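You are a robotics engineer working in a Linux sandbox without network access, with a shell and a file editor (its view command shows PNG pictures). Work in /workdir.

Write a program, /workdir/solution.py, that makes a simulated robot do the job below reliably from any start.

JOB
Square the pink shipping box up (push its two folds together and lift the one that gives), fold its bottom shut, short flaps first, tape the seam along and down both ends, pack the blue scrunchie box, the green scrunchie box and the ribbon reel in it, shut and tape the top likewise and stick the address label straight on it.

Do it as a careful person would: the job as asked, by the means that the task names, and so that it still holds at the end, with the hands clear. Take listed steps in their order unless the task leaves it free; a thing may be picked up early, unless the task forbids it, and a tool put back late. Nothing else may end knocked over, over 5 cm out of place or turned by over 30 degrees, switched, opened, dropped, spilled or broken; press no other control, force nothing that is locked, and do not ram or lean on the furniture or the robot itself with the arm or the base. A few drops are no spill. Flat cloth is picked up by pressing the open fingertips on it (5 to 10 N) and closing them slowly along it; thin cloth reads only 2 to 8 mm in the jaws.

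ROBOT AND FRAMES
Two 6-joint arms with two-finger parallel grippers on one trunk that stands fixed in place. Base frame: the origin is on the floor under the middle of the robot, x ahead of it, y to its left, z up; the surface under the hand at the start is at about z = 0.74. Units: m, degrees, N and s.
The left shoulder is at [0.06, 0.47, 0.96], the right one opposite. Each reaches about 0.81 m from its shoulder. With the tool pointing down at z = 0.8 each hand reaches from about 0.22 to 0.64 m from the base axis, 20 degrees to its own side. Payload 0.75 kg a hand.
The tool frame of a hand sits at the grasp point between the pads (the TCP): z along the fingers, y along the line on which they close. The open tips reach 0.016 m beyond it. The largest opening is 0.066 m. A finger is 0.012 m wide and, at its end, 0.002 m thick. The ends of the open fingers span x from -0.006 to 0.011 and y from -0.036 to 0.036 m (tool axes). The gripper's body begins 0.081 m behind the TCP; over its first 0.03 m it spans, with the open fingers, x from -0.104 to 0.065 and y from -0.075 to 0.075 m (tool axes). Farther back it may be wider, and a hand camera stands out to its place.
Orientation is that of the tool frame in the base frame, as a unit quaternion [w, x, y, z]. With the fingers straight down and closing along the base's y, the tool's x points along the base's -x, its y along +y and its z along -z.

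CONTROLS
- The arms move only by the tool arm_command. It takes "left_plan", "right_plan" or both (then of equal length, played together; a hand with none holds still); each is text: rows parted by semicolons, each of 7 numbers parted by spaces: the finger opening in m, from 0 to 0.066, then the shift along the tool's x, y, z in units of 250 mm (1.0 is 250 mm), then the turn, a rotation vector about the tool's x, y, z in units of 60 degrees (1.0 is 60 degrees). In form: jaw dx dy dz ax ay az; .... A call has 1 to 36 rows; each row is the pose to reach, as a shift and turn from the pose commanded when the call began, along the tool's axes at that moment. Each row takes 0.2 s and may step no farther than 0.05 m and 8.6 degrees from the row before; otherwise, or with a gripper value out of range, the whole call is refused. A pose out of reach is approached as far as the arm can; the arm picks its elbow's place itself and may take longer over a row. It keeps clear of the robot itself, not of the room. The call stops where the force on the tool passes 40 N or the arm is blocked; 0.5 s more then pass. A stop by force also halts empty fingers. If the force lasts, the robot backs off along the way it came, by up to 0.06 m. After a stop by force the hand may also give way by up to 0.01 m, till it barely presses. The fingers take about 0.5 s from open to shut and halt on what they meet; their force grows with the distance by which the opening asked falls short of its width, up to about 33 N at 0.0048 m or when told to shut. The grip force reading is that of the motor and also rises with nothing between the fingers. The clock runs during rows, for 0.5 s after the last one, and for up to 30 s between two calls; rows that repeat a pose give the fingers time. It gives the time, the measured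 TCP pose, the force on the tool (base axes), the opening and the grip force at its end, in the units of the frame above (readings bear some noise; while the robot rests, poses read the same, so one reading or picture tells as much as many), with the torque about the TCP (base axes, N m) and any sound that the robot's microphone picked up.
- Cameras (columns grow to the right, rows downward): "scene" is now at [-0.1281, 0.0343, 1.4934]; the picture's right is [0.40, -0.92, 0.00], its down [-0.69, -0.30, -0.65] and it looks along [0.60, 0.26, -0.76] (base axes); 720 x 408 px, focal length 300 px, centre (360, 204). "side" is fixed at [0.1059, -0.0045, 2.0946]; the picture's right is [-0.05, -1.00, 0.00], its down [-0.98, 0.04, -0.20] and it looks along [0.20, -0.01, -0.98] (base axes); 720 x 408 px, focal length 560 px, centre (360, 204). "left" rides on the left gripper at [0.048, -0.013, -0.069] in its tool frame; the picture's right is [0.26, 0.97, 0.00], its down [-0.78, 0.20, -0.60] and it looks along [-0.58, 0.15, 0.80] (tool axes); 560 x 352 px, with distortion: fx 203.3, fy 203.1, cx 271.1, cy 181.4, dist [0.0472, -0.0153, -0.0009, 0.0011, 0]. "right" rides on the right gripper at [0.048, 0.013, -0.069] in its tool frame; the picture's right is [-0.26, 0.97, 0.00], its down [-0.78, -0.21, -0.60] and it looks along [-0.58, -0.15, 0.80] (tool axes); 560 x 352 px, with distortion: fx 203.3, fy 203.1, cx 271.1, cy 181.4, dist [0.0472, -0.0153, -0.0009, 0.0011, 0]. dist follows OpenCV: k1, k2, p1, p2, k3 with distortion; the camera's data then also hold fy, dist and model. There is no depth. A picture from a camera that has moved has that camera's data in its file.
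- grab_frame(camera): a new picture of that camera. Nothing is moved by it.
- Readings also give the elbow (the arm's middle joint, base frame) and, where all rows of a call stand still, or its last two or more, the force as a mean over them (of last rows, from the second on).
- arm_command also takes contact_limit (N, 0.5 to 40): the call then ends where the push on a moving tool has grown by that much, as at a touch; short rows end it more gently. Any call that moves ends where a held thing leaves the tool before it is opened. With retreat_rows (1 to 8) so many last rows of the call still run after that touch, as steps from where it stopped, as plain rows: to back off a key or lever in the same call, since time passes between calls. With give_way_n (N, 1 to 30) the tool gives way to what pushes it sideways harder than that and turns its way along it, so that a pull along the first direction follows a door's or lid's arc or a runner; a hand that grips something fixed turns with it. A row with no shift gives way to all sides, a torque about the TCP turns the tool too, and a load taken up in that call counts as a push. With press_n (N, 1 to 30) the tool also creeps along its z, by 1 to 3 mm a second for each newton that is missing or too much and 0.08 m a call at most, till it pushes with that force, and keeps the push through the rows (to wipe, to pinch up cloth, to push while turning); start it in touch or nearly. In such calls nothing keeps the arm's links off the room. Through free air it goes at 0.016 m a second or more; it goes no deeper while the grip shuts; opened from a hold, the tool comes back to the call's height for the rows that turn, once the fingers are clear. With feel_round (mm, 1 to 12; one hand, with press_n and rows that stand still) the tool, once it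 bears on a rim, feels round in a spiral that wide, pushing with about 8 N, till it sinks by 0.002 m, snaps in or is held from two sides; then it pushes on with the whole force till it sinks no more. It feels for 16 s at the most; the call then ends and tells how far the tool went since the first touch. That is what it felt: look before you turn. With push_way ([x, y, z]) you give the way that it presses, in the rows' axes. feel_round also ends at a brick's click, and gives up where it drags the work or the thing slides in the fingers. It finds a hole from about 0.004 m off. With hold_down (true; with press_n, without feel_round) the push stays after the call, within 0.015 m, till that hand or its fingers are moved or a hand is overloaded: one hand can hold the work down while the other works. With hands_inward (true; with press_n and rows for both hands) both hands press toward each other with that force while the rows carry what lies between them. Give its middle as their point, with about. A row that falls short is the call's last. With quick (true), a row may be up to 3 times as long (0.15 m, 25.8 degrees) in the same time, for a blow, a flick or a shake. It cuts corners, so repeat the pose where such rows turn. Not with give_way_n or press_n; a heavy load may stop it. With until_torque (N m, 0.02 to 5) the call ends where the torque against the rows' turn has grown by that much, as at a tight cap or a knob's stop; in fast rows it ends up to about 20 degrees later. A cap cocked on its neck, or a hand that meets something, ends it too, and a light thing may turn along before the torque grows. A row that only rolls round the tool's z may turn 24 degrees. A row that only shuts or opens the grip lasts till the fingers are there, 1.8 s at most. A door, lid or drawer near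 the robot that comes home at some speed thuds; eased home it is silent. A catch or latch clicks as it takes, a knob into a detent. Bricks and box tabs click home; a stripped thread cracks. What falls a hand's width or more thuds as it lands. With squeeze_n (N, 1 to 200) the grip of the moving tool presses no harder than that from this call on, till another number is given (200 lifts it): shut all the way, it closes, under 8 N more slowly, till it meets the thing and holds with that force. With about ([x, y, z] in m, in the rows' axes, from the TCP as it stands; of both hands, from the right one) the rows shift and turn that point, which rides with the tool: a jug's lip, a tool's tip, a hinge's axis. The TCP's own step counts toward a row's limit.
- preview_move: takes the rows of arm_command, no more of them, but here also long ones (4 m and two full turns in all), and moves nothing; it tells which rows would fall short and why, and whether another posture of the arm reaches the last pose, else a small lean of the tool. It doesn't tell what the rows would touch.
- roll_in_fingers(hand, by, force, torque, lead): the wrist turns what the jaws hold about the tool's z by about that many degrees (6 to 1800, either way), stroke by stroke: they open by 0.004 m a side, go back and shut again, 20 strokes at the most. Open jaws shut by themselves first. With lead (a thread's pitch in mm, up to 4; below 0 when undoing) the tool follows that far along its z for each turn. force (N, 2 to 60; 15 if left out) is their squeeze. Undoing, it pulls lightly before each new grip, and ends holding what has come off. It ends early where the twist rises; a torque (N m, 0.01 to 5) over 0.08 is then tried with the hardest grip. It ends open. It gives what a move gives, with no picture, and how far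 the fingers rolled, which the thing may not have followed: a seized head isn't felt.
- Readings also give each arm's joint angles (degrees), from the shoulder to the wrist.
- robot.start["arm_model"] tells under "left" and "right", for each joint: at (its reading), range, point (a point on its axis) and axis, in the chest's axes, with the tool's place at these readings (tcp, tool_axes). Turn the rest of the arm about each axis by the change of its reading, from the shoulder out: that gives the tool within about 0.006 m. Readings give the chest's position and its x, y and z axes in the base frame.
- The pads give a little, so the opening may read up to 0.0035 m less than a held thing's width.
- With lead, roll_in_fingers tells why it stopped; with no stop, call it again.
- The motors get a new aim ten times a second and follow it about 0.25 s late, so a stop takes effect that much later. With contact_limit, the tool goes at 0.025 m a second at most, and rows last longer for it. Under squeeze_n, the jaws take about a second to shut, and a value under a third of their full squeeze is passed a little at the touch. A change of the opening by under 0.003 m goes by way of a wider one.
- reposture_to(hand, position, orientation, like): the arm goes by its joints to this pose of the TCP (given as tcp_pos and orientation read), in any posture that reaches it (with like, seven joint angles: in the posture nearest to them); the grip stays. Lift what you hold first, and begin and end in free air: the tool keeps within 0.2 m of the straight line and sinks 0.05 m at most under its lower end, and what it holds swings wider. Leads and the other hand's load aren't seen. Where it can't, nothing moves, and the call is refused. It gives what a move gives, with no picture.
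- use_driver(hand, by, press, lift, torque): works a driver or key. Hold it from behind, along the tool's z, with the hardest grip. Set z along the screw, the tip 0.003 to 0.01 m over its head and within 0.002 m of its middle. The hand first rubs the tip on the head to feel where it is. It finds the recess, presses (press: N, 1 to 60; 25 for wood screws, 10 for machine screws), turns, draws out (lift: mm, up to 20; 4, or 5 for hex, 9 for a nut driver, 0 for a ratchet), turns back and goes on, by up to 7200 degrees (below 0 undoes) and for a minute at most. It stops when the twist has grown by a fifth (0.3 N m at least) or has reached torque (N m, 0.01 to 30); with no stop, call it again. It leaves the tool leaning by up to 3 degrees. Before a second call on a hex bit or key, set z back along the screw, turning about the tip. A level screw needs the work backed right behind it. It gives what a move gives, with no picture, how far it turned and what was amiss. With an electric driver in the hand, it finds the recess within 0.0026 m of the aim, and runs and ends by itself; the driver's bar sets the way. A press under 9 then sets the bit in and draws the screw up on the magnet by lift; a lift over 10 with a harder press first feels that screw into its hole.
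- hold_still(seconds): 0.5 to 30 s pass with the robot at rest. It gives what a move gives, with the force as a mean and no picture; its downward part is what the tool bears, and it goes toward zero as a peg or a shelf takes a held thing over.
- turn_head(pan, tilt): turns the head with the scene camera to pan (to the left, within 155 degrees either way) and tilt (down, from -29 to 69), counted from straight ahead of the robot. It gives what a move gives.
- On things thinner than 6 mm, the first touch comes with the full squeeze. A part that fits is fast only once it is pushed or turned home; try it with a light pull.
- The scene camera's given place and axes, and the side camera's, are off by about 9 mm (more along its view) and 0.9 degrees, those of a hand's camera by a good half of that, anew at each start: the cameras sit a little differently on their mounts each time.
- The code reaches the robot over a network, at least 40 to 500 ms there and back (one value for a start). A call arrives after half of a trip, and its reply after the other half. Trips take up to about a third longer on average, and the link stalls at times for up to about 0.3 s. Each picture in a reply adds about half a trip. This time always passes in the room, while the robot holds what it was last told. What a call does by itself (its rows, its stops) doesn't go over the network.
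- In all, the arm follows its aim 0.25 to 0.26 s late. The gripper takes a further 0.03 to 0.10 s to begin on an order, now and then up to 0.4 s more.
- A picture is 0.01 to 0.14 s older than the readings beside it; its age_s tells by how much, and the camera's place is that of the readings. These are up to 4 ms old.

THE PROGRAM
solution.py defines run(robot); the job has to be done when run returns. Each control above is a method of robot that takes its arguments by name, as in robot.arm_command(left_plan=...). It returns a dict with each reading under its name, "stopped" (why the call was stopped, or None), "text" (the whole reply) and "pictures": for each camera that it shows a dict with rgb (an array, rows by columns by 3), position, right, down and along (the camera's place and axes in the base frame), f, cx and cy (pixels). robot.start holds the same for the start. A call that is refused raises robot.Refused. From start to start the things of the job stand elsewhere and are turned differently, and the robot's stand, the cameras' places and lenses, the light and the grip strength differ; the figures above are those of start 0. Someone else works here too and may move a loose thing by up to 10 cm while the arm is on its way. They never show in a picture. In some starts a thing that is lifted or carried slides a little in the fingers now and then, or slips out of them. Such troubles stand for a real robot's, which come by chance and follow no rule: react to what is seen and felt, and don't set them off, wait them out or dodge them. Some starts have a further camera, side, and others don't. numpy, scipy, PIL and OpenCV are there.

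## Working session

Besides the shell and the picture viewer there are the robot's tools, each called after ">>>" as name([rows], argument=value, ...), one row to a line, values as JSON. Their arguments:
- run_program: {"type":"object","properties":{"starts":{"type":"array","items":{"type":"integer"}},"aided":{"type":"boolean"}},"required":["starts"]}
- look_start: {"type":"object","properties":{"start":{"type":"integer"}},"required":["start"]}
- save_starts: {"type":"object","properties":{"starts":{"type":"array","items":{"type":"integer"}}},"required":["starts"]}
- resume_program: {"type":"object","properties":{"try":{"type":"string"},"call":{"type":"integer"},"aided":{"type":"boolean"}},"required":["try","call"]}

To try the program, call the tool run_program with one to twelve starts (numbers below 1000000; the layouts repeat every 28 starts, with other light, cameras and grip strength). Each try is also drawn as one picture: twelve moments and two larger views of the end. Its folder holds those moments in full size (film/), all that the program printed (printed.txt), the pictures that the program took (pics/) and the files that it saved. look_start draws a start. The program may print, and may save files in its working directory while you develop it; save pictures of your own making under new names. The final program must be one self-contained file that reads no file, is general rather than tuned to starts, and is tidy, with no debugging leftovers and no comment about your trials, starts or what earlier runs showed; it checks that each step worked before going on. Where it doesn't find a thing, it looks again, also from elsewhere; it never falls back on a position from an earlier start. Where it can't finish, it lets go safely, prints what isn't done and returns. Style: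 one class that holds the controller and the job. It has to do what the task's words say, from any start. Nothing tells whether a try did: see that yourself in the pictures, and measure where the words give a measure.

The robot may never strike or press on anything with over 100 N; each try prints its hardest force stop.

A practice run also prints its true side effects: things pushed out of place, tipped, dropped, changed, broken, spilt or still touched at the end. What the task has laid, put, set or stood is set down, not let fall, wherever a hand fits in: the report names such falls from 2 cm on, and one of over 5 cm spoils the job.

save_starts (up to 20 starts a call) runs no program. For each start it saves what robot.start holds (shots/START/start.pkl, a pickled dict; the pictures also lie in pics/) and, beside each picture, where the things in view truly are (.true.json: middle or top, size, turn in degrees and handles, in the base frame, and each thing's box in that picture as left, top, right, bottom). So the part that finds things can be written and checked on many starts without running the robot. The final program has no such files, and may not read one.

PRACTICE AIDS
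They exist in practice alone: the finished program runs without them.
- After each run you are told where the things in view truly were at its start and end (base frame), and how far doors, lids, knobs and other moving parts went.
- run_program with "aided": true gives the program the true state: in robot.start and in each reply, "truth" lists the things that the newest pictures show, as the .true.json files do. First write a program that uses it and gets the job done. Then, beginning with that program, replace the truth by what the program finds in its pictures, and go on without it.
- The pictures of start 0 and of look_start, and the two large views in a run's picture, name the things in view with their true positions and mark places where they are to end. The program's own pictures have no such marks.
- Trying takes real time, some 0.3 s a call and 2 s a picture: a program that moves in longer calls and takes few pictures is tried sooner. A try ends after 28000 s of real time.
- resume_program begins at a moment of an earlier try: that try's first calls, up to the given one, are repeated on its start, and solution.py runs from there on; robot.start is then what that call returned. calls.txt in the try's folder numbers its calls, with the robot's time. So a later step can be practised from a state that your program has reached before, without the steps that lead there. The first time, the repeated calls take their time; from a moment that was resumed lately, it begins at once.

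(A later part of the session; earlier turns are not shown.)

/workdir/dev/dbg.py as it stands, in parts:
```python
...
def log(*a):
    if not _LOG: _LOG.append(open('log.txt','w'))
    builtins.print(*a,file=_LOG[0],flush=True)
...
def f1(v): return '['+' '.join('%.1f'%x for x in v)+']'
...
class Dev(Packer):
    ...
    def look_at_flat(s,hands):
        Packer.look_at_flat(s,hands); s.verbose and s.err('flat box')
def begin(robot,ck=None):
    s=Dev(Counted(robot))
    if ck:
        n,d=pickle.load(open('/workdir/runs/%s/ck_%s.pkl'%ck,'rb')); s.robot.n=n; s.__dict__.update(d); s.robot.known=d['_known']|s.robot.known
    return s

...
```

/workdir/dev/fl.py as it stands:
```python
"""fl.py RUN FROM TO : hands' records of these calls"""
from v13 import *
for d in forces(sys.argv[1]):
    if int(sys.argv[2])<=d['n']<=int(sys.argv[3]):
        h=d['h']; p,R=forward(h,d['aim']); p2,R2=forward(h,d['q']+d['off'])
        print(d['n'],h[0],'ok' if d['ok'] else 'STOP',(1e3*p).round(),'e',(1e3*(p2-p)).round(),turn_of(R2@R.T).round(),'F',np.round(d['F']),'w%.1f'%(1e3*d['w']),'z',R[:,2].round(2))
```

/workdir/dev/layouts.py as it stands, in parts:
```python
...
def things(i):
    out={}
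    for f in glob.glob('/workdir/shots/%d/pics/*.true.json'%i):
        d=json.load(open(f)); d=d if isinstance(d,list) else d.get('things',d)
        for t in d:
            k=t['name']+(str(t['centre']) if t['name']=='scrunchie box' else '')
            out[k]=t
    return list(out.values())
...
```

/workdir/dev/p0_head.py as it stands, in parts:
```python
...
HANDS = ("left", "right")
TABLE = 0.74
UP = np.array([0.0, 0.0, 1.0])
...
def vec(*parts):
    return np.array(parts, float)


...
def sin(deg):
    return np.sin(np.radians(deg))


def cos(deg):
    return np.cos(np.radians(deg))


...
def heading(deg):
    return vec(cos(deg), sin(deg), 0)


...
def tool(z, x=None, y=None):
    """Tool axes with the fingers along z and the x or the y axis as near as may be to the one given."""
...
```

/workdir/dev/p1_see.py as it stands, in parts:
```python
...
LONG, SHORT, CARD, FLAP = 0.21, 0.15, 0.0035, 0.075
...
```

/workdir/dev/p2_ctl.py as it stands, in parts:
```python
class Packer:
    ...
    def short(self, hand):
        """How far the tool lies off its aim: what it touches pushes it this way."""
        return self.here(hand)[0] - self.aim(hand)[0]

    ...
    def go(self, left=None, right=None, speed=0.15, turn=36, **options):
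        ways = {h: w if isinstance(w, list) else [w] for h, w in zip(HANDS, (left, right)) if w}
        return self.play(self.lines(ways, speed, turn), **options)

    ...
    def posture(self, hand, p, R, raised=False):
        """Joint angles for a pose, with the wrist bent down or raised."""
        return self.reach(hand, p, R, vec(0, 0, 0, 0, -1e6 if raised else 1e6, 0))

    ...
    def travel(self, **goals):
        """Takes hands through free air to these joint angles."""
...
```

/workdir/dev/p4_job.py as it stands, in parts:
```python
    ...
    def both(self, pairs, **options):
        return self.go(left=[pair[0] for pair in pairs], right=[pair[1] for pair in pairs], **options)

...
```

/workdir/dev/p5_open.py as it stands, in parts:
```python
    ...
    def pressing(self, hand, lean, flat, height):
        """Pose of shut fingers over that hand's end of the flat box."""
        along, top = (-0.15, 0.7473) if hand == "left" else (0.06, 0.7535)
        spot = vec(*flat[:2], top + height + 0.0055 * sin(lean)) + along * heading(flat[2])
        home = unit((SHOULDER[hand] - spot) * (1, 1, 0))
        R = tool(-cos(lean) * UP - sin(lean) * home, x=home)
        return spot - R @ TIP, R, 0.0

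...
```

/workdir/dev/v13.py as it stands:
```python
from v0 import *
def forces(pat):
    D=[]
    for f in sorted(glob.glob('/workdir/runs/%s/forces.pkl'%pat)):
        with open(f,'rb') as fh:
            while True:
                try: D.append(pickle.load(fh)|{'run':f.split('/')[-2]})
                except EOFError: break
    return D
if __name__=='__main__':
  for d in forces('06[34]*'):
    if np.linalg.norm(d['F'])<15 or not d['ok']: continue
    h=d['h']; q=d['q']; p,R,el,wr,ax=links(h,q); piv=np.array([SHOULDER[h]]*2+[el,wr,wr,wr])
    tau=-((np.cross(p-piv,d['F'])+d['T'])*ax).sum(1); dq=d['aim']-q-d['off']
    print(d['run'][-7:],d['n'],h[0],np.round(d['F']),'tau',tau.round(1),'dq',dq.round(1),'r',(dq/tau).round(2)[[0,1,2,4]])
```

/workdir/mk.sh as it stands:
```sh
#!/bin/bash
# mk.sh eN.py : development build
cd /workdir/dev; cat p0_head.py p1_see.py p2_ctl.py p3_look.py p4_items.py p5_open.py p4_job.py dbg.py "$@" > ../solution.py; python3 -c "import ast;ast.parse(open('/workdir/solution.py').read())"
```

```bash
cd /workdir/dev
cat > e43.py <<'E'
def poses2(s,flat,leans,heights,gaps,angle=0.0):
    e,n=heading(flat[2]),heading(flat[2]+90); c,corner=vec(*flat[:2],TABLE),vec(-0.002,0,0.016)
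    aside=np.interp(flat[2],(-110,-75),(0.4,0.1))
    L,R=tool(sin(leans[0])*e-cos(leans[0])*UP+aside*n,x=-e),tool(-sin(leans[1])*e-cos(leans[1])*UP,x=e)
    arc=SHORT*((cos(angle)-1)*e+sin(angle)*UP)
    return ((c-(0.18+gaps[0])*e+(0.011*sin(leans[0])+heights[0])*UP-L@corner,L),(c+(0.18+gaps[1])*e+arc+(0.011*sin(leans[1])+heights[1])*UP-R@corner,R))
def Lw(s):
    t=[t for t in s.robot.truth if t['name'].endswith(('left wall','right wall'))]; return t[0]['now'] if t else -1
def trial(s,leans,hr):
    flat=s.things['flat box']; s.jaw.update(left=0.,right=0.)
    s.travel(**{h:s.posture(h,*p) for h,p in zip(HANDS,poses2(s,flat,leans,(0.05,0.05),(0.01,0.01)))})
    s.look_at_flat(HANDS); flat=s.things['flat box']; e=heading(flat[2])
    s.both([poses2(s,flat,leans,(h,h),(0.009,0.009)) for h in(0.015,-0.006)],speed=0.04)
    level=vec(*(s.short(h)[2]-0.006 for h in HANDS)); up=hr-0.011*sin(leans[1]); hs=vec(-0.002,up)
    def P(gaps,push,angle=0.,down=0):
        l,r=poses2(s,flat,leans,level+hs,gaps,angle); return (*l,0.,push*e-down*UP),(*r,0.,-push*e)
    s.both([P((0.007,0.007),0),P((-0.003,0.007),0),P((-0.003,0.004),0,0,8)],speed=0.03)
    z0=s.short('right')[2]; hs[1]-=z0
    s.both([P((-0.003,-0.003),0,0,8),P((-0.003,-0.003),6,0,10)],speed=0.03)
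    zl,zr=s.short('left')[2]+hs[0],s.short('right')[2]+hs[1]+0.011*sin(leans[1])
    o=[]; s.both([P((-0.003,-0.003),8,a,12) for a in(0,3,6)],speed=0.02)
    for push in(8,12,16,20,24):
        ok=s.both([P((-0.003,-0.003),push,6,12)]*2,speed=0.02); o.append('%d:%.1f(%.0f,F%.0f)'%(push,Lw(s),1e3*(s.short('left')[2]+hs[0]),-np.dot(s.last['right_wrist_force'],-e)))
        if Lw(s)>5 or not ok: break
    log(leans,hr,'level',f1(level*1e3),'z0 %.1f zl %.1f zr %.1f'%(1e3*z0,1e3*zl,1e3*zr),' '.join(o),'t%.0f'%s.last['t'])
    opened=Lw(s)>2.3
    hs[:]=(0.002,up); s.both([P((-0.003,-0.003),4,0),P((0.009,0.009),0)],speed=0.05); hs[:]=0.06; s.both([P((0.009,0.009),0)])
    if opened:
        s.go(right=[s.pressing('right',0,flat,h) for h in(0.05,0.012,-0.005,0.05)],speed=0.12)
def main(robot):
    st=int(os.environ.get('ST',0)) or None
    s=begin(robot,('065_start20','c'))
    for leans,hr in(((28,0),0.005),((22,0),0.005),((19,0),0.005),((22,16),0.0095),((22,16),0.007),((19,16),0.0095),((28,16),0.0095),((16,16),0.0095)):
        trial(s,leans,hr)
E
../mk.sh e43.py; cd ..; grep -n "def both" -A6 dev/p4_job.py; cd dev; W=0.002 python3 dry.py 20 065_start20 c | tail -3
```

```text
8:    def both(self, pairs, **options):
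9-        return self.go(left=[pair[0] for pair in pairs], right=[pair[1] for pair in pairs], **options)
10-
11-    def overbend(self, begun, place):
12-        """With both short flaps in the jaws: turns them past square and back, and sets the box at place."""
13-        was = self.box.copy()
14-
dry ok, t 125
```

>>> resume_program(try="065_start20", call=63, aided=true)

```text
start 20: the program ran to its end; ended at 249 s after 61 calls; force stops 1, the hardest at 40 N; side effects: none; picture: runs/066_start20/film.png
truly, at the start (base frame, m): pink shipping box middle [0.353, -0.116, 0.742], turned -65.0 degrees; scrunchie box middle [0.513, 0.283, 0.757], turned 178.0 degrees; pink shipping box inside top [0.315, -0.134, 0.818], turned -65.0 degrees; scrunchie box middle [0.328, 0.097, 0.757], turned 159.0 degrees; ribbon reel middle [0.3, 0.257, 0.753], turned -58.0 degrees; address label middle [0.489, 0.17, 0.816], turned -93.0 degrees; pink shipping box left bottom flap middle [0.265, -0.123, 0.748], turned to 0.0 degrees (shut 90.0, open 0.0); label feeder middle [0.542, 0.167, 0.777], turned -93.0 degrees; pink shipping box left wall middle [0.34, -0.089, 0.748], turned to 2.0 degrees (shut 90.0, open 0.0); pink shipping box front bottom flap middle [0.275, -0.152, 0.742], turned to 0.0 degrees (shut 90.0, open 0.0); pink shipping box left top flap middle [0.415, -0.054, 0.748], turned to 0.0 degrees (shut 90.0, open 0.0); pink shipping box front top flap middle [0.431, -0.079, 0.742], turned to 0.0 degrees (shut 90.0, open 0.0); pink shipping box back bottom flap middle [0.338, -0.288, 0.751], turned to 0.0 degrees (shut 90.0, open 0.0); pink shipping box back wall middle [0.416, -0.252, 0.751], turned to 178.0 degrees (shut 90.0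, open 0.0); pink shipping box back top flap middle [0.495, -0.215, 0.751], turned to 0.0 degrees (shut 90.0, open 0.0)
truly, at the end (base frame, m): pink shipping box middle [0.374, -0.124, 0.742], turned -69.0 degrees; scrunchie box middle [0.332, 0.181, 0.757], turned -179.0 degrees; pink shipping box inside top [0.335, -0.139, 0.818], turned -69.0 degrees; scrunchie box middle [0.389, 0.094, 0.757], turned 162.0 degrees; ribbon reel middle [0.3, 0.257, 0.753], turned -58.0 degrees; address label middle [0.489, 0.17, 0.816], turned -93.0 degrees; pink shipping box right wall middle [0.438, -0.292, 0.744], turned to 2.0 degrees (shut 90.0, open 0.0); pink shipping box back wall middle [0.428, -0.264, 0.751], turned to 178.0 degrees (shut 90.0, open 0.0); red tape gun middle [0.397, -0.45, 0.769], turned 12.0 degrees; pink shipping box right top flap middle [0.515, -0.263, 0.744], turned to 0.0 degrees (shut 90.0, open 0.0); pink shipping box back bottom flap middle [0.347, -0.294, 0.751], turned to 0.1 degrees (shut 90.0, open 0.0); pink shipping box back top flap middle [0.508, -0.233, 0.751], turned to 0.1 degrees (shut 90.0, open 0.0); pink shipping box left wall middle [0.364, -0.095, 0.748], turned to 2.0 degrees (shut 90.0, open 0.0); pink shipping box left top flap middle [0.441, -0.066, 0.748], turned to -0.0 degrees (shut 90.0, open 0.0); pink shipping box left bottom flap middle [0.287, -0.125, 0.748], turned to 0.0 degrees (shut 90.0, open 0.0); pink shipping box front top flap middle [0.455, -0.093, 0.742], turned to 0.1 degrees (shut 90.0, open 0.0)
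truly, parts that move: pink shipping box left bottom flap turns from 90 (shut) to 0 (open) degrees: 0 at the start, 0 to 0 on the way, 0 at the end; pink shipping box left wall turns from 90 (shut) to 0 (open) degrees: 2 at the start, 2 to 2.1 on the way, 2 at the end; pink shipping box front bottom flap turns from 90 (shut) to 0 (open) degrees: 0 at the start, 0 to 0.1 on the way, 0.1 at the end; pink shipping box left top flap turns from 90 (shut) to 0 (open) degrees: 0 at the start, 0 to 0 on the way, -0 at the end; pink shipping box front top flap turns from 90 (shut) to 0 (open) degrees: 0 at the start, 0 to 0.1 on the way, 0.1 at the end; pink shipping box back bottom flap turns from 90 (shut) to 0 (open) degrees: 0 at the start, 0 to 0.1 on the way, 0.1 at the end; pink shipping box back wall turns from 90 (shut) to 0 (open) degrees: 178 at the start, 178 to 178 on the way, 178 at the end; pink shipping box back top flap turns from 90 (shut) to 0 (open) degrees: 0 at the start, 0 to 0.1 on the way, 0.1 at the end
```

```bash
cd /workdir; d=$(ls -td runs/*/ | head -1); echo $d; cut -c1-220 $d/log.txt
```

```text
runs/066_start20/
(28, 0) 0.005 level [-0.2 -0.9] z0 -0.2 zl 1.7 zr 5.2 8:2.0(2,F16) 12:2.0(2,F18) 16:2.0(2,F22) 20:2.0(2,F26) 24:2.0(2,F29) t181
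(22, 0) 0.005 level [0.1 -0.8] z0 -0.4 zl 2.6 zr 5.1 8:2.0(2,F16) 12:2.0(2,F19) 16:2.0(2,F22) 20:2.0(2,F27) 24:2.0(2,F29) t201
#103 t221 l [0.323 0.014 0.762] e [0.0 -0.0 -0.0] [0.0 0.0 0.0] F [1 1 -1] w0.0 q [60 39 93 -4 29 -5]
#103 t221 r [0.448 -0.333 0.778] e [0.0 0.0 -0.0] [0.0 0.0 0.0] F [1 0 -1] w0.0 q [20 29 106 -0 43 -91]
   #103 >> stopped in row 2 (left hand): the force on the tool passed its limit at 40 N (the readings are from after the stop); the commanded pose is now the measured one
(19, 0) 0.005 level [-0.1 -0.8] z0 -0.3 zl 3.6 zr 5.2 8:2.1(4,F15) 12:2.1(4,F19) 16:2.1(4,F22) 20:2.1(4,F26) 24:2.0(-2,F-0) t221
(22, 16) 0.0095 level [-0.1 -0.6] z0 -0.3 zl 2.7 zr 10.1 8:2.1(3,F15) 12:2.0(3,F2) 16:2.0(3,F0) 20:2.0(3,F-0) 24:2.0(3,F1) t243
CRASH Failed('the flat box is no longer where it was') look_at_flat:1132 < look_at_flat:1456 < trial:1491 < main:1513 < run:1476
```

```bash
cd /workdir/dev; python3 fl.py 066_start20 66 74 | cut -c1-170; python3 fl.py 066_start20 95 103 | cut -c1-170;  python3 fl.py 065_start0 48 52 | cut -c1-170
```

```text
67 l ok [319.  27. 752.] e [ 0. -2.  6.] [-0.  0.  0.] F [-9. 16. 18.] w0.0 z [ 0.24 -0.41 -0.88]
67 r ok [ 443. -342.  750.] e [ 0. -1.  5.] [ 0. -0.  0.] F [-6. -2. 16.] w0.0 z [-0. -0. -1.]
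68 l ok [323.  16. 756.] e [ 2. -1.  4.] [-0.  0.  0.] F [-4. 10. 15.] w0.0 z [ 0.24 -0.41 -0.88]
68 r ok [ 442. -337.  760.] e [-1. -2. -0.] [-0.  0. -0.] F [ 6. -1. -6.] w0.0 z [-0.  0. -1.]
69 l ok [323.  16. 756.] e [ 2. -1.  4.] [-0.  0.  0.] F [-4. 12. 18.] w0.0 z [ 0.24 -0.41 -0.88]
69 r ok [ 440. -330.  760.] e [ 1. -9.  0.] [-1. -0. -1.] F [  6. -11.  -5.] w0.0 z [-0. -0. -1.]
70 l ok [323.  16. 756.] e [ 2. -1.  4.] [-0. -0.  0.] F [-7. 17. 20.] w0.0 z [ 0.24 -0.41 -0.88]
70 r ok [ 439. -330.  776.] e [ 2. -9. -1.] [-1.  0. -1.] F [  8. -12.  -6.] w0.0 z [ 0. -0. -1.]
71 l ok [323.  16. 756.] e [ 2. -1.  4.] [-0.  0.  0.] F [-8. 17. 20.] w0.0 z [ 0.24 -0.41 -0.88]
71 r ok [ 439. -330.  776.] e [ 2. -9.  0.] [-1. -0. -1.] F [  9. -14.  -6.] w0.0 z [ 0. -0. -1.]
72 l ok [323.  16. 756.] e [ 2. -1.  4.] [-0. -0.  0.] F [-7. 19. 21.] w0.0 z [ 0.24 -0.41 -0.88]
72 r ok [ 439. -330.  776.] e [ 2. -9.  0.] [-1. -0. -0.] F [  7. -17.  -5.] w0.0 z [ 0. -0. -1.]
73 l ok [323.  16. 756.] e [ 2. -1.  4.] [-0. -0.  0.] F [-10.  24.  21.] w0.0 z [ 0.24 -0.41 -0.88]
73 r ok [ 439. -330.  776.] e [ 2. -9.  1.] [-1. -0. -1.] F [  8. -21.  -4.] w0.0 z [ 0. -0. -1.]
74 l ok [323.  16. 756.] e [ 2. -1.  4.] [-0. -0.  0.] F [-11.  28.  22.] w0.0 z [ 0.24 -0.41 -0.88]
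74 r ok [ 439. -330.  776.] e [ 3. -9.  1.] [-1. -0. -1.] F [ 12. -24.  -4.] w0.0 z [ 0. -0. -1.]
95 l ok [317.  28. 752.] e [-1. -0.  6.] [ 0. -0.  0.] F [-8. 15. 18.] w0.0 z [ 0.2  -0.27 -0.94]
95 r ok [ 448. -337.  750.] e [-1. -0.  5.] [-0.  0.  0.] F [-12.  -6.  14.] w0.0 z [ 0.  0. -1.]
96 l ok [321.  16. 756.] e [ 1. -1.  6.] [-0. -0.  0.] F [-5. 12. 16.] w0.0 z [ 0.2  -0.27 -0.94]
96 r ok [ 446. -332.  760.] e [ 0. -2. -0.] [-0. -0. -0.] F [ 6. -2. -7.] w0.0 z [-0. -0. -1.]
97 l ok [321.  16. 756.] e [ 1. -1.  6.] [-0. -0.  0.] F [-8. 16. 19.] w0.0 z [ 0.2  -0.27 -0.94]
97 r ok [ 444. -326.  760.] e [ 3. -8. -0.] [-1. -0. -1.] F [ 12. -10.  -5.] w0.0 z [-0. -0. -1.]
98 l ok [321.  16. 756.] e [ 1. -1.  6.] [-0. -0.  0.] F [-9. 21. 20.] w0.0 z [ 0.2  -0.27 -0.94]
98 r ok [ 444. -325.  776.] e [ 3. -8. -1.] [-1. -0. -1.] F [  5. -14.  -6.] w0.0 z [-0. -0. -1.]
99 l ok [321.  16. 756.] e [ 1. -1.  6.] [-0. -0.  0.] F [-9. 21. 21.] w0.0 z [ 0.2  -0.27 -0.94]
99 r ok [ 444. -325.  776.] e [ 3. -8. -0.] [-1. -1. -1.] F [  8. -13.  -6.] w0.0 z [-0. -0. -1.]
100 l ok [321.  16. 756.] e [ 1. -2.  6.] [-0. -0. -0.] F [-8. 20. 22.] w0.0 z [ 0.2  -0.27 -0.94]
100 r ok [ 444. -325.  776.] e [ 3. -8.  0.] [-1. -0. -0.] F [  6. -18.  -6.] w0.0 z [-0. -0. -1.]
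101 l ok [321.  16. 756.] e [ 1. -2.  6.] [-0. -0.  0.] F [-10.  25.  23.] w0.0 z [ 0.2  -0.27 -0.94]
101 r ok [ 444. -325.  776.] e [ 4. -8.  1.] [-1. -1. -0.] F [ 12. -19.  -5.] w0.0 z [-0. -0. -1.]
102 l ok [321.  16. 756.] e [ 1. -2.  6.] [-0. -0.  0.] F [-11.  27.  24.] w0.0 z [ 0.2  -0.27 -0.94]
102 r ok [ 444. -325.  776.] e [ 4. -8.  2.] [-1. -1. -0.] F [  8. -24.  -3.] w0.0 z [-0. -0. -1.]
103 l STOP [323.  14. 762.] e [0. 0. 0.] [0. 0. 0.] F [ 1.  1. -1.] w0.0 z [ 0.21 -0.28 -0.94]
103 r STOP [ 448. -333.  778.] e [0. 0. 0.] [0. 0. 0.] F [ 1.  0. -1.] w0.0 z [ 0.01 -0.01 -1.  ]
49 l ok [341.  40. 753.] e [ 2. -0.  5.] [ 0. -0. -0.] F [-10.  16.  18.] w0.0 z [ 0.22 -0.43 -0.87]
49 r ok [ 408. -344.  751.] e [ 1. -0.  5.] [-0.  0. -0.] F [-5. -3. 21.] w0.0 z [ 0.  0. -1.]
50 l ok [343.  28. 758.] e [ 3. -0.  1.] [-0. -0.  0.] F [-5. 20. 11.] w0.0 z [ 0.22 -0.43 -0.87]
50 r ok [ 407. -336.  761.] e [ 2. -3.  2.] [-0. -0. -0.] F [ -6. -24.   3.] w0.0 z [-0. -0. -1.]
51 l ok [343.  28. 758.] e [ 3. -1.  1.] [-0. -0.  0.] F [-4. 19. 11.] w0.0 z [ 0.22 -0.43 -0.87]
51 r ok [ 406. -332.  793.] e [ 2. -3. -0.] [-0. -0. -0.] F [  1. -20.  -5.] w0.0 z [-0. -0. -1.]
52 l ok [343.  28. 758.] e [ 3. -1.  1.] [-0. -0.  0.] F [-5. 20.  9.] w0.0 z [ 0.22 -0.43 -0.87]
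52 r ok [ 404. -323.  822.] e [ 3. -0.  4.] [ 0. -1. -0.] F [  1. -18.  -0.] w0.0 z [ 0.  0. -1.]
```

View /workdir/runs/066_start20/film.png

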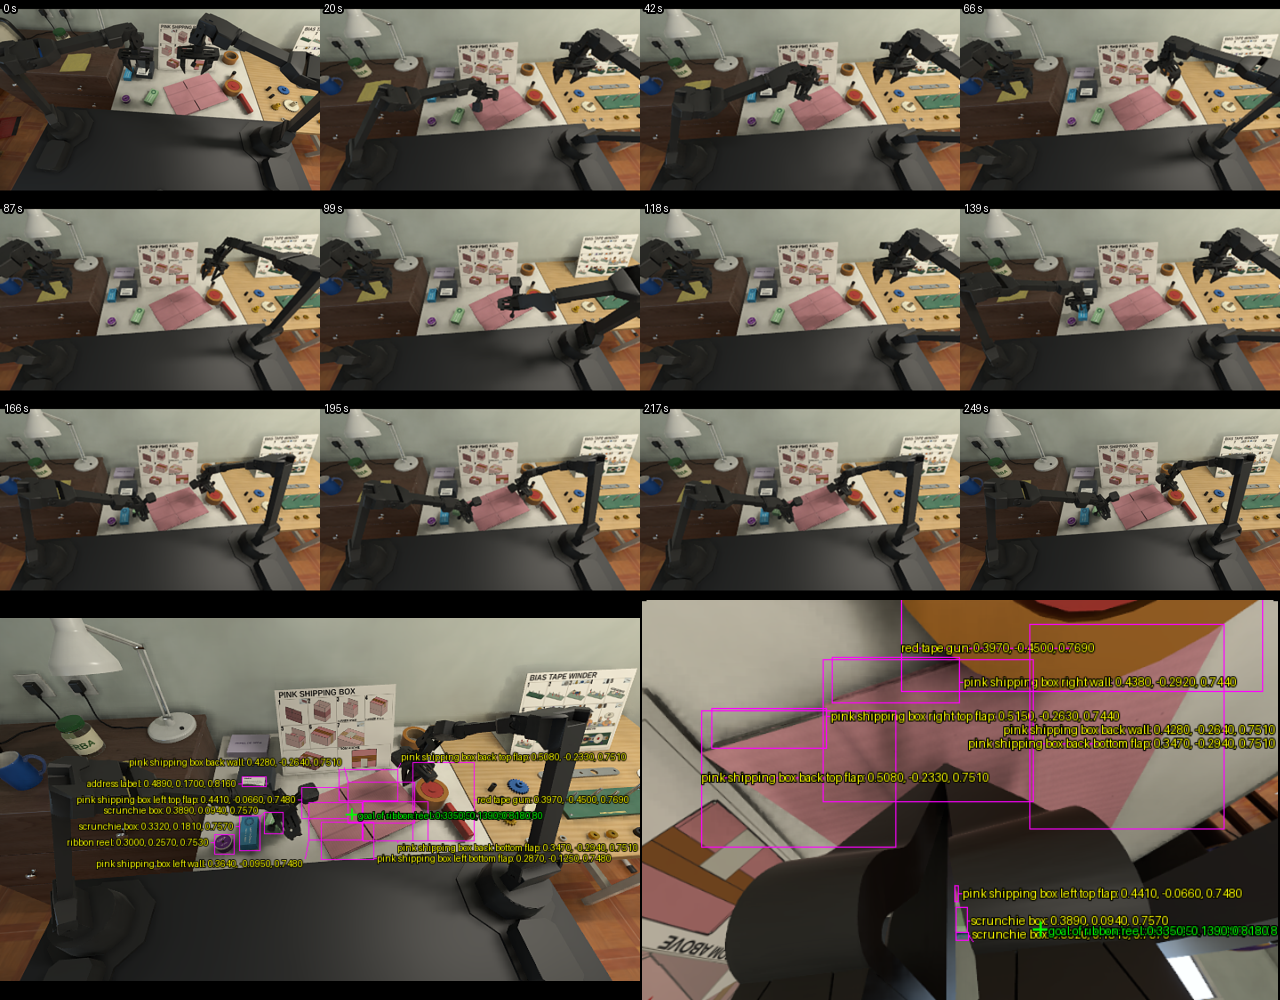

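```bash
cd /workdir/dev; python3 - <<'E'
s=open('e43.py').read()
a=s.index("    s.both([poses2(s,flat,leans,(h,h)"); b=s.index("    opened=")
s=s[:a]+'''    s.both([poses2(s,flat,leans,(h,h),(0.007,0.009)) for h in(0.015,-0.005)],speed=0.04)
    level=vec(*(s.short(h)[2]-0.005 for h in HANDS)); up=hr-0.011*sin(leans[1]); hs=vec(-0.005-level[0],up)
    def P(gaps,push,angle=0.,down=0):
        l,r=poses2(s,flat,leans,level+hs,gaps,angle); return (*l,0.,0.6*push*e),(*r,0.,-push*e)
    s.both([P((0.007,0.009),0),P((0.007,0.005),0)],speed=0.03)
    z0=s.short('right')[2]; hs[1]-=z0
    s.both([P((0.007,-0.009),0),P((0.007,-0.009),6)],speed=0.03)
    zl,zr=s.short('left')[2]+hs[0],s.short('right')[2]+hs[1]+0.011*sin(leans[1])
    o=[]; s.both([P((0.007,-0.009),8,a) for a in(0,3,6)],speed=0.02)
    for push in(8,12,16,20,24):
        ok=s.both([P((0.007,-0.009),push,6)]*2,speed=0.02); o.append('%d:%.1f(%.0f,F%.0f)'%(push,Lw(s),1e3*(s.short('left')[2]+hs[0]),-np.dot(s.last['right_wrist_force'],-e)))
        if Lw(s)>5 or not ok: break
    log(leans,hr,'level',f1(level*1e3),'z0 %.1f zl %.1f zr %.1f'%(1e3*z0,1e3*zl,1e3*zr),' '.join(o),'t%.0f'%s.last['t'])
'''+s[b:]
s=s.replace("hs[:]=(0.002,up); s.both([P((-0.003,-0.003),4,0),P((0.009,0.009),0)],speed=0.05)","s.both([P((0.007,-0.009),4,0),P((0.007,0.009),0)],speed=0.05)")
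s=s.replace("(((28,0),0.005),((22,0),0.005),((19,0),0.005),((22,16),0.0095),((22,16),0.007),((19,16),0.0095),((28,16),0.0095),((16,16),0.0095))","(((28,0),0.005),((23,0),0.005),((19,0),0.005),((15,0),0.005),((21,14),0.007),((21,14),0.0085))")
open('e43.py','w').write(s)
E
../mk.sh e43.py; W=0.002 python3 dry.py 20 065_start20 c | tail -3
```

```text
dry ok, t 89
```

>>> resume_program(try="065_start20", call=63, aided=true)

```text
start 20: the program ran to its end; ended at 294 s after 79 calls; force stops 0; side effects: none; picture: runs/067_start20/film.png
truly, at the start (base frame, m): pink shipping box middle [0.353, -0.116, 0.742], turned -65.0 degrees; scrunchie box middle [0.513, 0.283, 0.757], turned 178.0 degrees; pink shipping box inside top [0.315, -0.134, 0.818], turned -65.0 degrees; scrunchie box middle [0.328, 0.097, 0.757], turned 159.0 degrees; ribbon reel middle [0.3, 0.257, 0.753], turned -58.0 degrees; address label middle [0.489, 0.17, 0.816], turned -93.0 degrees; pink shipping box left bottom flap middle [0.265, -0.123, 0.748], turned to 0.0 degrees (shut 90.0, open 0.0); label feeder middle [0.542, 0.167, 0.777], turned -93.0 degrees; pink shipping box left wall middle [0.34, -0.089, 0.748], turned to 2.0 degrees (shut 90.0, open 0.0); pink shipping box front bottom flap middle [0.275, -0.152, 0.742], turned to 0.0 degrees (shut 90.0, open 0.0); pink shipping box left top flap middle [0.415, -0.054, 0.748], turned to 0.0 degrees (shut 90.0, open 0.0); pink shipping box front top flap middle [0.431, -0.079, 0.742], turned to 0.0 degrees (shut 90.0, open 0.0); pink shipping box back bottom flap middle [0.338, -0.288, 0.751], turned to 0.0 degrees (shut 90.0, open 0.0); pink shipping box back wall middle [0.416, -0.252, 0.751], turned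 to 178.0 degrees (shut 90.0, open 0.0); pink shipping box back top flap middle [0.495, -0.215, 0.751], turned to 0.0 degrees (shut 90.0, open 0.0)
truly, at the end (base frame, m): pink shipping box middle [0.366, -0.078, 0.742], turned -73.0 degrees; scrunchie box middle [0.332, 0.181, 0.757], turned -179.0 degrees; pink shipping box inside top [0.326, -0.091, 0.818], turned -73.0 degrees; scrunchie box middle [0.39, 0.094, 0.757], turned 163.0 degrees; ribbon reel middle [0.3, 0.257, 0.753], turned -58.0 degrees; address label middle [0.489, 0.17, 0.816], turned -93.0 degrees; pink shipping box back wall middle [0.41, -0.222, 0.751], turned to 178.0 degrees (shut 90.0, open 0.0); pink shipping box back top flap middle [0.493, -0.196, 0.751], turned to 0.0 degrees (shut 90.0, open 0.0); pink shipping box back bottom flap middle [0.328, -0.247, 0.751], turned to 0.0 degrees (shut 90.0, open 0.0); pink shipping box left wall middle [0.357, -0.049, 0.748], turned to 2.0 degrees (shut 90.0, open 0.0); pink shipping box left bottom flap middle [0.278, -0.074, 0.748], turned to 0.0 degrees (shut 90.0, open 0.0); pink shipping box left top flap middle [0.436, -0.025, 0.748], turned to 0.0 degrees (shut 90.0, open 0.0); pink shipping box front bottom flap middle [0.284, -0.104, 0.742], turned to 0.4 degrees (shut 90.0, open 0.0); pink shipping box front top flap middle [0.449, -0.053, 0.742], turned to 0.0 degrees (shut 90.0, open 0.0); red tape gun middle [0.397, -0.445, 0.769], turned 14.0 degrees; label feeder middle [0.542, 0.167, 0.777], turned -93.0 degrees
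truly, parts that move: pink shipping box left bottom flap turns from 90 (shut) to 0 (open) degrees: 0 at the start, 0 to 0 on the way, 0 at the end; pink shipping box left wall turns from 90 (shut) to 0 (open) degrees: 2 at the start, 2 to 10.2 on the way, 2 at the end; pink shipping box front bottom flap turns from 90 (shut) to 0 (open) degrees: 0 at the start, 0 to 0.4 on the way, 0.4 at the end; pink shipping box left top flap turns from 90 (shut) to 0 (open) degrees: 0 at the start, 0 to 0 on the way, 0 at the end; pink shipping box front top flap turns from 90 (shut) to 0 (open) degrees: 0 at the start, 0 to 0 on the way, 0 at the end; pink shipping box back bottom flap turns from 90 (shut) to 0 (open) degrees: 0 at the start, 0 to 0 on the way, 0 at the end; pink shipping box back wall turns from 90 (shut) to 0 (open) degrees: 178 at the start, 169.8 to 178 on the way, 178 at the end; pink shipping box back top flap turns from 90 (shut) to 0 (open) degrees: 0 at the start, 0 to 0 on the way, 0 at the end
```

```bash
cd /workdir; d=$(ls -td runs/*/ | head -1); echo $d; cut -c1-220 $d/log.txt
```

```text
runs/067_start20/
(28, 0) 0.005 level [-0.1 -0.9] z0 -0.1 zl 0.2 zr 5.4 8:2.0(0,F15) 12:2.0(0,F18) 16:2.0(0,F22) 20:2.0(0,F24) 24:2.0(0,F27) t180
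(23, 0) 0.005 level [0.1 -0.9] z0 -2.4 zl 0.1 zr 6.4 8:2.0(0,F14) 12:2.0(0,F19) 16:2.0(0,F22) 20:10.2(-0,F25) t199
(19, 0) 0.005 level [-0.1 -0.8] z0 -0.9 zl 0.1 zr 5.3 8:2.0(0,F15) 12:2.0(0,F18) 16:2.0(0,F22) 20:2.2(0,F24) 24:9.5(0,F26) t225
(15, 0) 0.005 level [0.0 -0.7] z0 -0.8 zl 0.2 zr 5.7 8:2.0(0,F14) 12:2.0(0,F16) 16:2.0(-0,F22) 20:2.0(-0,F25) 24:2.0(-0,F27) t251
(21, 14) 0.007 level [-0.4 -0.8] z0 -0.0 zl 0.2 zr 6.6 8:7.2(0,F12) t266
(21, 14) 0.0085 level [-0.2 -0.6] z0 0.3 zl 0.1 zr 8.2 8:7.3(0,F12) t287
```

```bash
cd /workdir/dev
python3 fl.py 065_start0 62 66 | cut -c1-170; cat p4_job.py; cat e10.py | head -40
```

```text
62 r ok [ 285. -238.  816.] e [ 0. -2.  1.] [ 0.  0. -1.] F [-4. -3.  2.] w55.2 z [ 0.34  0.82 -0.47]
63 r ok [ 285. -238.  816.] e [4. 1. 5.] [ 2.  1. -1.] F [-2. -3.  4.] w7.0 z [ 0.34  0.82 -0.47]
64 r ok [ 285. -238.  816.] e [4. 2. 5.] [ 2.  1. -1.] F [-3. -2.  4.] w6.8 z [ 0.34  0.82 -0.47]
65 r ok [ 430. -186. 1001.] e [-1.  0. -0.] [-0.  0. -0.] F [-10.  -2.  -2.] w2.4 z [-0.22  0.82 -0.53]

    # ------------------------------------------------------------------ the box

    def frame(self):
        """The box's middle on the floor, and its long and short axes."""
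        return vec(*self.box[:2], 0), heading(self.box[2]), heading(self.box[2] + 90)

    def both(self, pairs, **options):
        return self.go(left=[pair[0] for pair in pairs], right=[pair[1] for pair in pairs], **options)

    def overbend(self, begun, place):
        """With both short flaps in the jaws: turns them past square and back, and sets the box at place."""
        was = self.box.copy()

        def poses(angle, part):
            self.box = was + part * (place - was)
            c, e, _ = self.frame()
            t = heading(self.box[2] + angle)
            c[2] = 0.962
            return (c - 0.105 * e, tool(t * sin(20 - 20 * part) - UP * cos(20 - 20 * part), x=-t)), (c + 0.105 * e, tool(-UP, x=-t))

        self.both([poses(begun + k * (148 - begun), min(1, 1.5 * k)) for k in np.linspace(0, 1, 7)[1:]], turn=30)
        self.wait(2)
        self.both([poses(120, 1), poses(93, 1)], turn=30)
        self.play({h: [(self.joints[h], 0.03)] * 3 for h in HANDS})
        self.go(**{h: (self.aim(h)[0] + 0.055 * UP,) for h in HANDS})

    def on_flap(self, hinge, inward, R, angle, radius, gap=0.0):
        """Pose of shut fingers whose tip bears on a flap folded in by angle."""
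        p = hinge + radius * (cos(angle) * UP + sin(angle) * inward) + (0.005 + gap) * (sin(angle) * UP - cos(angle) * inward)
        return p - R @ TIP, R, 0.0

    def fold_short_flaps(self, rim, most):
        c, e, n = self.frame()
        c[2] = rim - 0.0035

        def poses(angle, radius=0.045, gap=0.0):
            lean = np.interp(angle, [90, 150], [25, 10])
            return [self.on_flap(c - 0.104 * d, d, tool(d * sin(lean) - UP * cos(lean), x=-n), angle, radius, gap) for d in (e, -e)]

        for hand, pose in zip(HANDS, poses(0, 0.12, 0.02)):
            self.jump(hand, *pose[:2])
        self.both([poses(0, 0.1, 0.015), poses(0, 0.045, 0.012)])
        self.both([poses(angle) for angle in np.linspace(0, most, 8)], speed=0.1)
        self.wait(10)
        self.both([poses(angle) for angle in (110, 85, 60)], speed=0.1)
        self.go(left=(self.aim("left")[0] + 0.07 * UP - 0.05 * e,), right=(self.aim("right")[0] + 0.02 * UP,))

    def fold_long_flaps(self, rim):
        def pinch(side, angle, back=0.0):
            c, e, n = self.frame()
            out = cos(angle) * UP - side * sin(angle) * n
            R = tool(cos(20) * e - sin(20) * out, x=-out)
            return c + side * 0.075 * n - 0.085 * e + 0.048 * out - back * R[:, 2] + (rim - 0.002) * UP, R

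        self.shift("left", 0.03 * UP - 0.04 * self.frame()[1])
        self.shift("right", 0.07 * UP)
        self.jump("left", pinch(1, 0, 0.07)[0] + 0.03 * UP, pinch(1, 0)[1], raised=True)
        self.go(left=[(*pinch(1, 0, 0.05), 0.03), pinch(1, 0)], speed=0.08)
        self.grip("left", 0)
        self.box = vec(0.36, -0.15, -62)
        c, e, n = self.frame()
        c[2] = rim
        level = tool(-UP, x=n)
        spot = c - 0.035 * n - level @ TIP
        beyond = spot + 0.04 * e + 0.065 * n
        slant = tool(cos(20) * e - sin(20) * UP, x=-UP)
        hold = c - 0.06 * e - slant @ TIP + 0.005 * UP
        self.go(left=[pinch(1, 0)], speed=0.06)
        self.note("moved")
        self.jump("right", spot + 0.11 * UP, level)
        self.go(right=[(spot + 0.05 * UP, level, OPEN), (spot - 0.009 * UP,)], speed=0.08)
        self.note("holding %.1f" % (1e3 * self.width("left")))
        self.go(left=[pinch(1, angle) for angle in (18, 36, 54, 72)], turn=25)
        self.note("far 72 %.1f" % (1e3 * self.width("left")))
        self.go(right=[(spot + 0.045 * UP,), (beyond + 0.045 * UP,), (beyond + 0.02 * UP,)], speed=0.1)
        self.note("taken over")
        self.go(left=[(None, None, 0.012), (None, None, 0.012), pinch(1, 72, 0.06)], speed=0.1)
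        self.go(left=[(*pinch(-1, 0, 0.07), 0.03), pinch(-1, 0, 0.05), pinch(-1, 0)], right=[(beyond - 0.001 * UP,)])
        self.grip("left", 0)
        self.note("holding %.1f" % (1e3 * self.width("left")))
        self.go(left=[pinch(-1, angle) for angle in (18, 36, 54, 74)], turn=25)
        self.note("near 74 %.1f" % (1e3 * self.width("left")))
        self.wait(4)
        self.go(left=[pinch(-1, 57), pinch(-1, 40), (None, None, 0.016), (None, None, 0.016), pinch(-1, 40, 0.06)], turn=30)
        self.note("let go")
        self.go(left=[(hold - 0.07 * e - 0.025 * n + 0.075 * UP, slant, OPEN), (hold - 0.025 * n + 0.07 * UP,)])
        self.go(left=[(hold - 0.014 * n + 0.04 * UP,), (hold + 0.012 * UP,), (hold - 0.008 * UP,)], speed=0.06)
        self.note("held")
        self.go(right=[(beyond + 0.04 * UP,), (beyond + 0.08 * UP + 0.05 * e - 0.03 * n, tool(-UP, x=n + 0.6 * e))])
        self.note("alone")

    def take_gun(self, place, yaw):
        u, v = heading(yaw), heading(yaw + 90)
        R = tool(u * cos(55) - UP * sin(55), x=-u)
        p = place - 0.045 * u - 0.017 * v
        p[2] = 0.766
        self.gun_home = p, R
        self.gun_axes = R.T @ turned(3 * v) @ np.column_stack([u, v, UP])
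        self.roller = self.gun_axes @ vec(0.183, -0.041, 0.003)
        self.jump("right", p - 0.06 * R[:, 2] + 0.1 * UP, turned(-15 * v) @ R, raised=True)
        self.move("right", p - 0.05 * R[:, 2], R, 0.05)
        self.learn("right")
        self.move("right", p, speed=0.06)
        self.grip("right", 0)
        self.carried["right"] = (0.3, self.gun_axes @ vec(0.07, 0.015, 0))
        self.go(right=[(p + 0.02 * UP,), (p + 0.12 * UP, turned(-20 * v) @ R)], speed=0.08)

    def return_gun(self):
        p, R = self.gun_home
        self.go(right=[(p + 0.02 * UP, R), (p + 0.001 * UP,)], speed=0.06)
        self.carried["right"] = None
        self.grip("right", 0.05)
        self.go(right=[(p - 0.05 * R[:, 2],), (p - 0.06 * R[:, 2] + 0.1 * UP, R @ ry(-15))])

    def gun_pose(self, along, height, lean):
        """Pose of the right hand that has the gun's roller at this place over the seam."""
        c, e, n = self.frame()
        R = np.column_stack([sin(lean) * e - cos(lean) * UP, cos(lean) * e + sin(lean) * UP, -n]) @ self.gun_axes.T
        return c + along * e + height * UP - R @ self.roller, R

    def tape_seam(self, rim):
        c, e, n = self.frame()
        top, end = rim + 0.003, 0.1085

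        def roll(*spots, speed=0.035):
            self.go(right=[self.gun_pose(along, top + height, lean) for along, height, lean in spots], speed=speed, turn=15)

        lifted = self.joints["right"]
        above = self.reach("right", *self.gun_pose(end + 0.02, top + 0.055, 8))
        aside = vec(lifted[0], *above[1:])
        self.swing("right", aside, above)
        self.shift("left", -0.01 * UP)
        roll((end + 0.021, -0.05, 7), speed=0.08)
        self.note("ready")
        self.save("e")
        roll((end - 0.01, -0.05, 7), (end - 0.01, 0.002, 7))
        self.note("up")
        roll((end - 0.006, 0.012, 8), (end - 0.003, 0.02, 9), (end - 0.004, 0.006, 14), (0.024, 0.003, 25))
        self.note("on top")
        slant = tool(0.5 * e - 0.5 * n - 0.7 * UP, x=-UP)
        spot = c - 0.02 * e + 0.056 * n + top * UP - slant @ TIP
        self.shift("left", 0.055 * UP)
        self.swing("left", self.reach("left", spot + 0.05 * UP - 0.03 * e + 0.02 * n, slant))
        self.go(left=[(spot + 0.02 * UP, slant, 0.0), (spot - 0.016 * UP,)], speed=0.05)
        self.note("anchored")
        roll((-0.087, -0.001, 40), (-end - 0.03, -0.001, 40))
        self.note("edge")
        self.save("f")
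        roll((-end - 0.025, -0.002, 50), (-end, -0.003, 50), (-end + 0.001, -0.028, 58), (-end + 0.001, -0.053, 62))
        self.note("down")
        self.save("g")
        roll((-end - 0.03, -0.05, 52), (-end - 0.04, -0.03, 35), (-end - 0.035, 0.04, 20))
        self.go(right=[self.gun_pose(0, top + 0.06, 20), self.gun_pose(0.1, top + 0.06, 10)], speed=0.08)
        self.note("away")
        self.shift("left", 0.06 * UP)
        self.swing("right", above, aside, lifted)
def run(robot):
    s=begin(robot,('021_start3','b')); s.verbose=False
    s.snap('side')
    b=s.T('pink shipping box'); e=heading(b['yaw']); n=np.cross(UP,e); c=vec(*b['centre'])
    def wall():
        for nm in('left wall','right wall','back wall'):
            w=s.T('pink shipping box '+nm)
            if w: return w['now'] if nm!='back wall' else 180-w['now']
    t=lambda th: cos(th)*e+sin(th)*n
    m=c+0.075*t(26.8); m[2]=0.962
    def P(th,jaw=None,dz=0):
        R=tool(-UP,x=-t(th))
        return (m-0.105*e+dz*UP,tool(-UP*cos(20)+t(th)*sin(20),x=-t(th)),jaw),(m+0.105*e+dz*UP,R,jaw)
    def seq(ps,speed=0.08,**k): return s.go(left=[p[0] for p in ps],right=[p[1] for p in ps],speed=speed,**k)
    def rep(tag): s.info('%s short %s %s w %.1f %.1f'%(tag,f0(s.short('left')*1e3),f0(s.short('right')*1e3),s.width('left')*1e3,s.width('right')*1e3))
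    s.shift('right',0.08*UP)
    a,b=P(27,0.03,0.055)
    s.jump('left',*a[:2]); s.jump('right',*b[:2]); seq([P(27,0.03,0.05)]); s.snap('left','right')
    seq([P(27,0.03)]); seq([P(27,0.0)]); seq([P(27,0.0)]); s.snap('side'); rep('gripped')
    s.save('a')
    now=27; m[:2]=0.40,-0.035
    for th in(90,110,130,145):
        seq([P(x) for x in np.linspace(now,th,4)[1:]],turn=30); rep('to %d'%th)
        if th==145: s.snap('scene','side')
        now=th-50
        seq([P(x) for x in np.linspace(th,now,3)[1:]],turn=30); rep('   back')
        s.play({h:[(s.joints[h],0.04)]*3 for h in HANDS}); rep('   free')
        if th<145: s.play({h:[(s.joints[h],0.0)]*3 for h in HANDS})
    seq([P(now,None,0.06)]); s.snap('scene','side'); rep('up')
    s.save('b')
```

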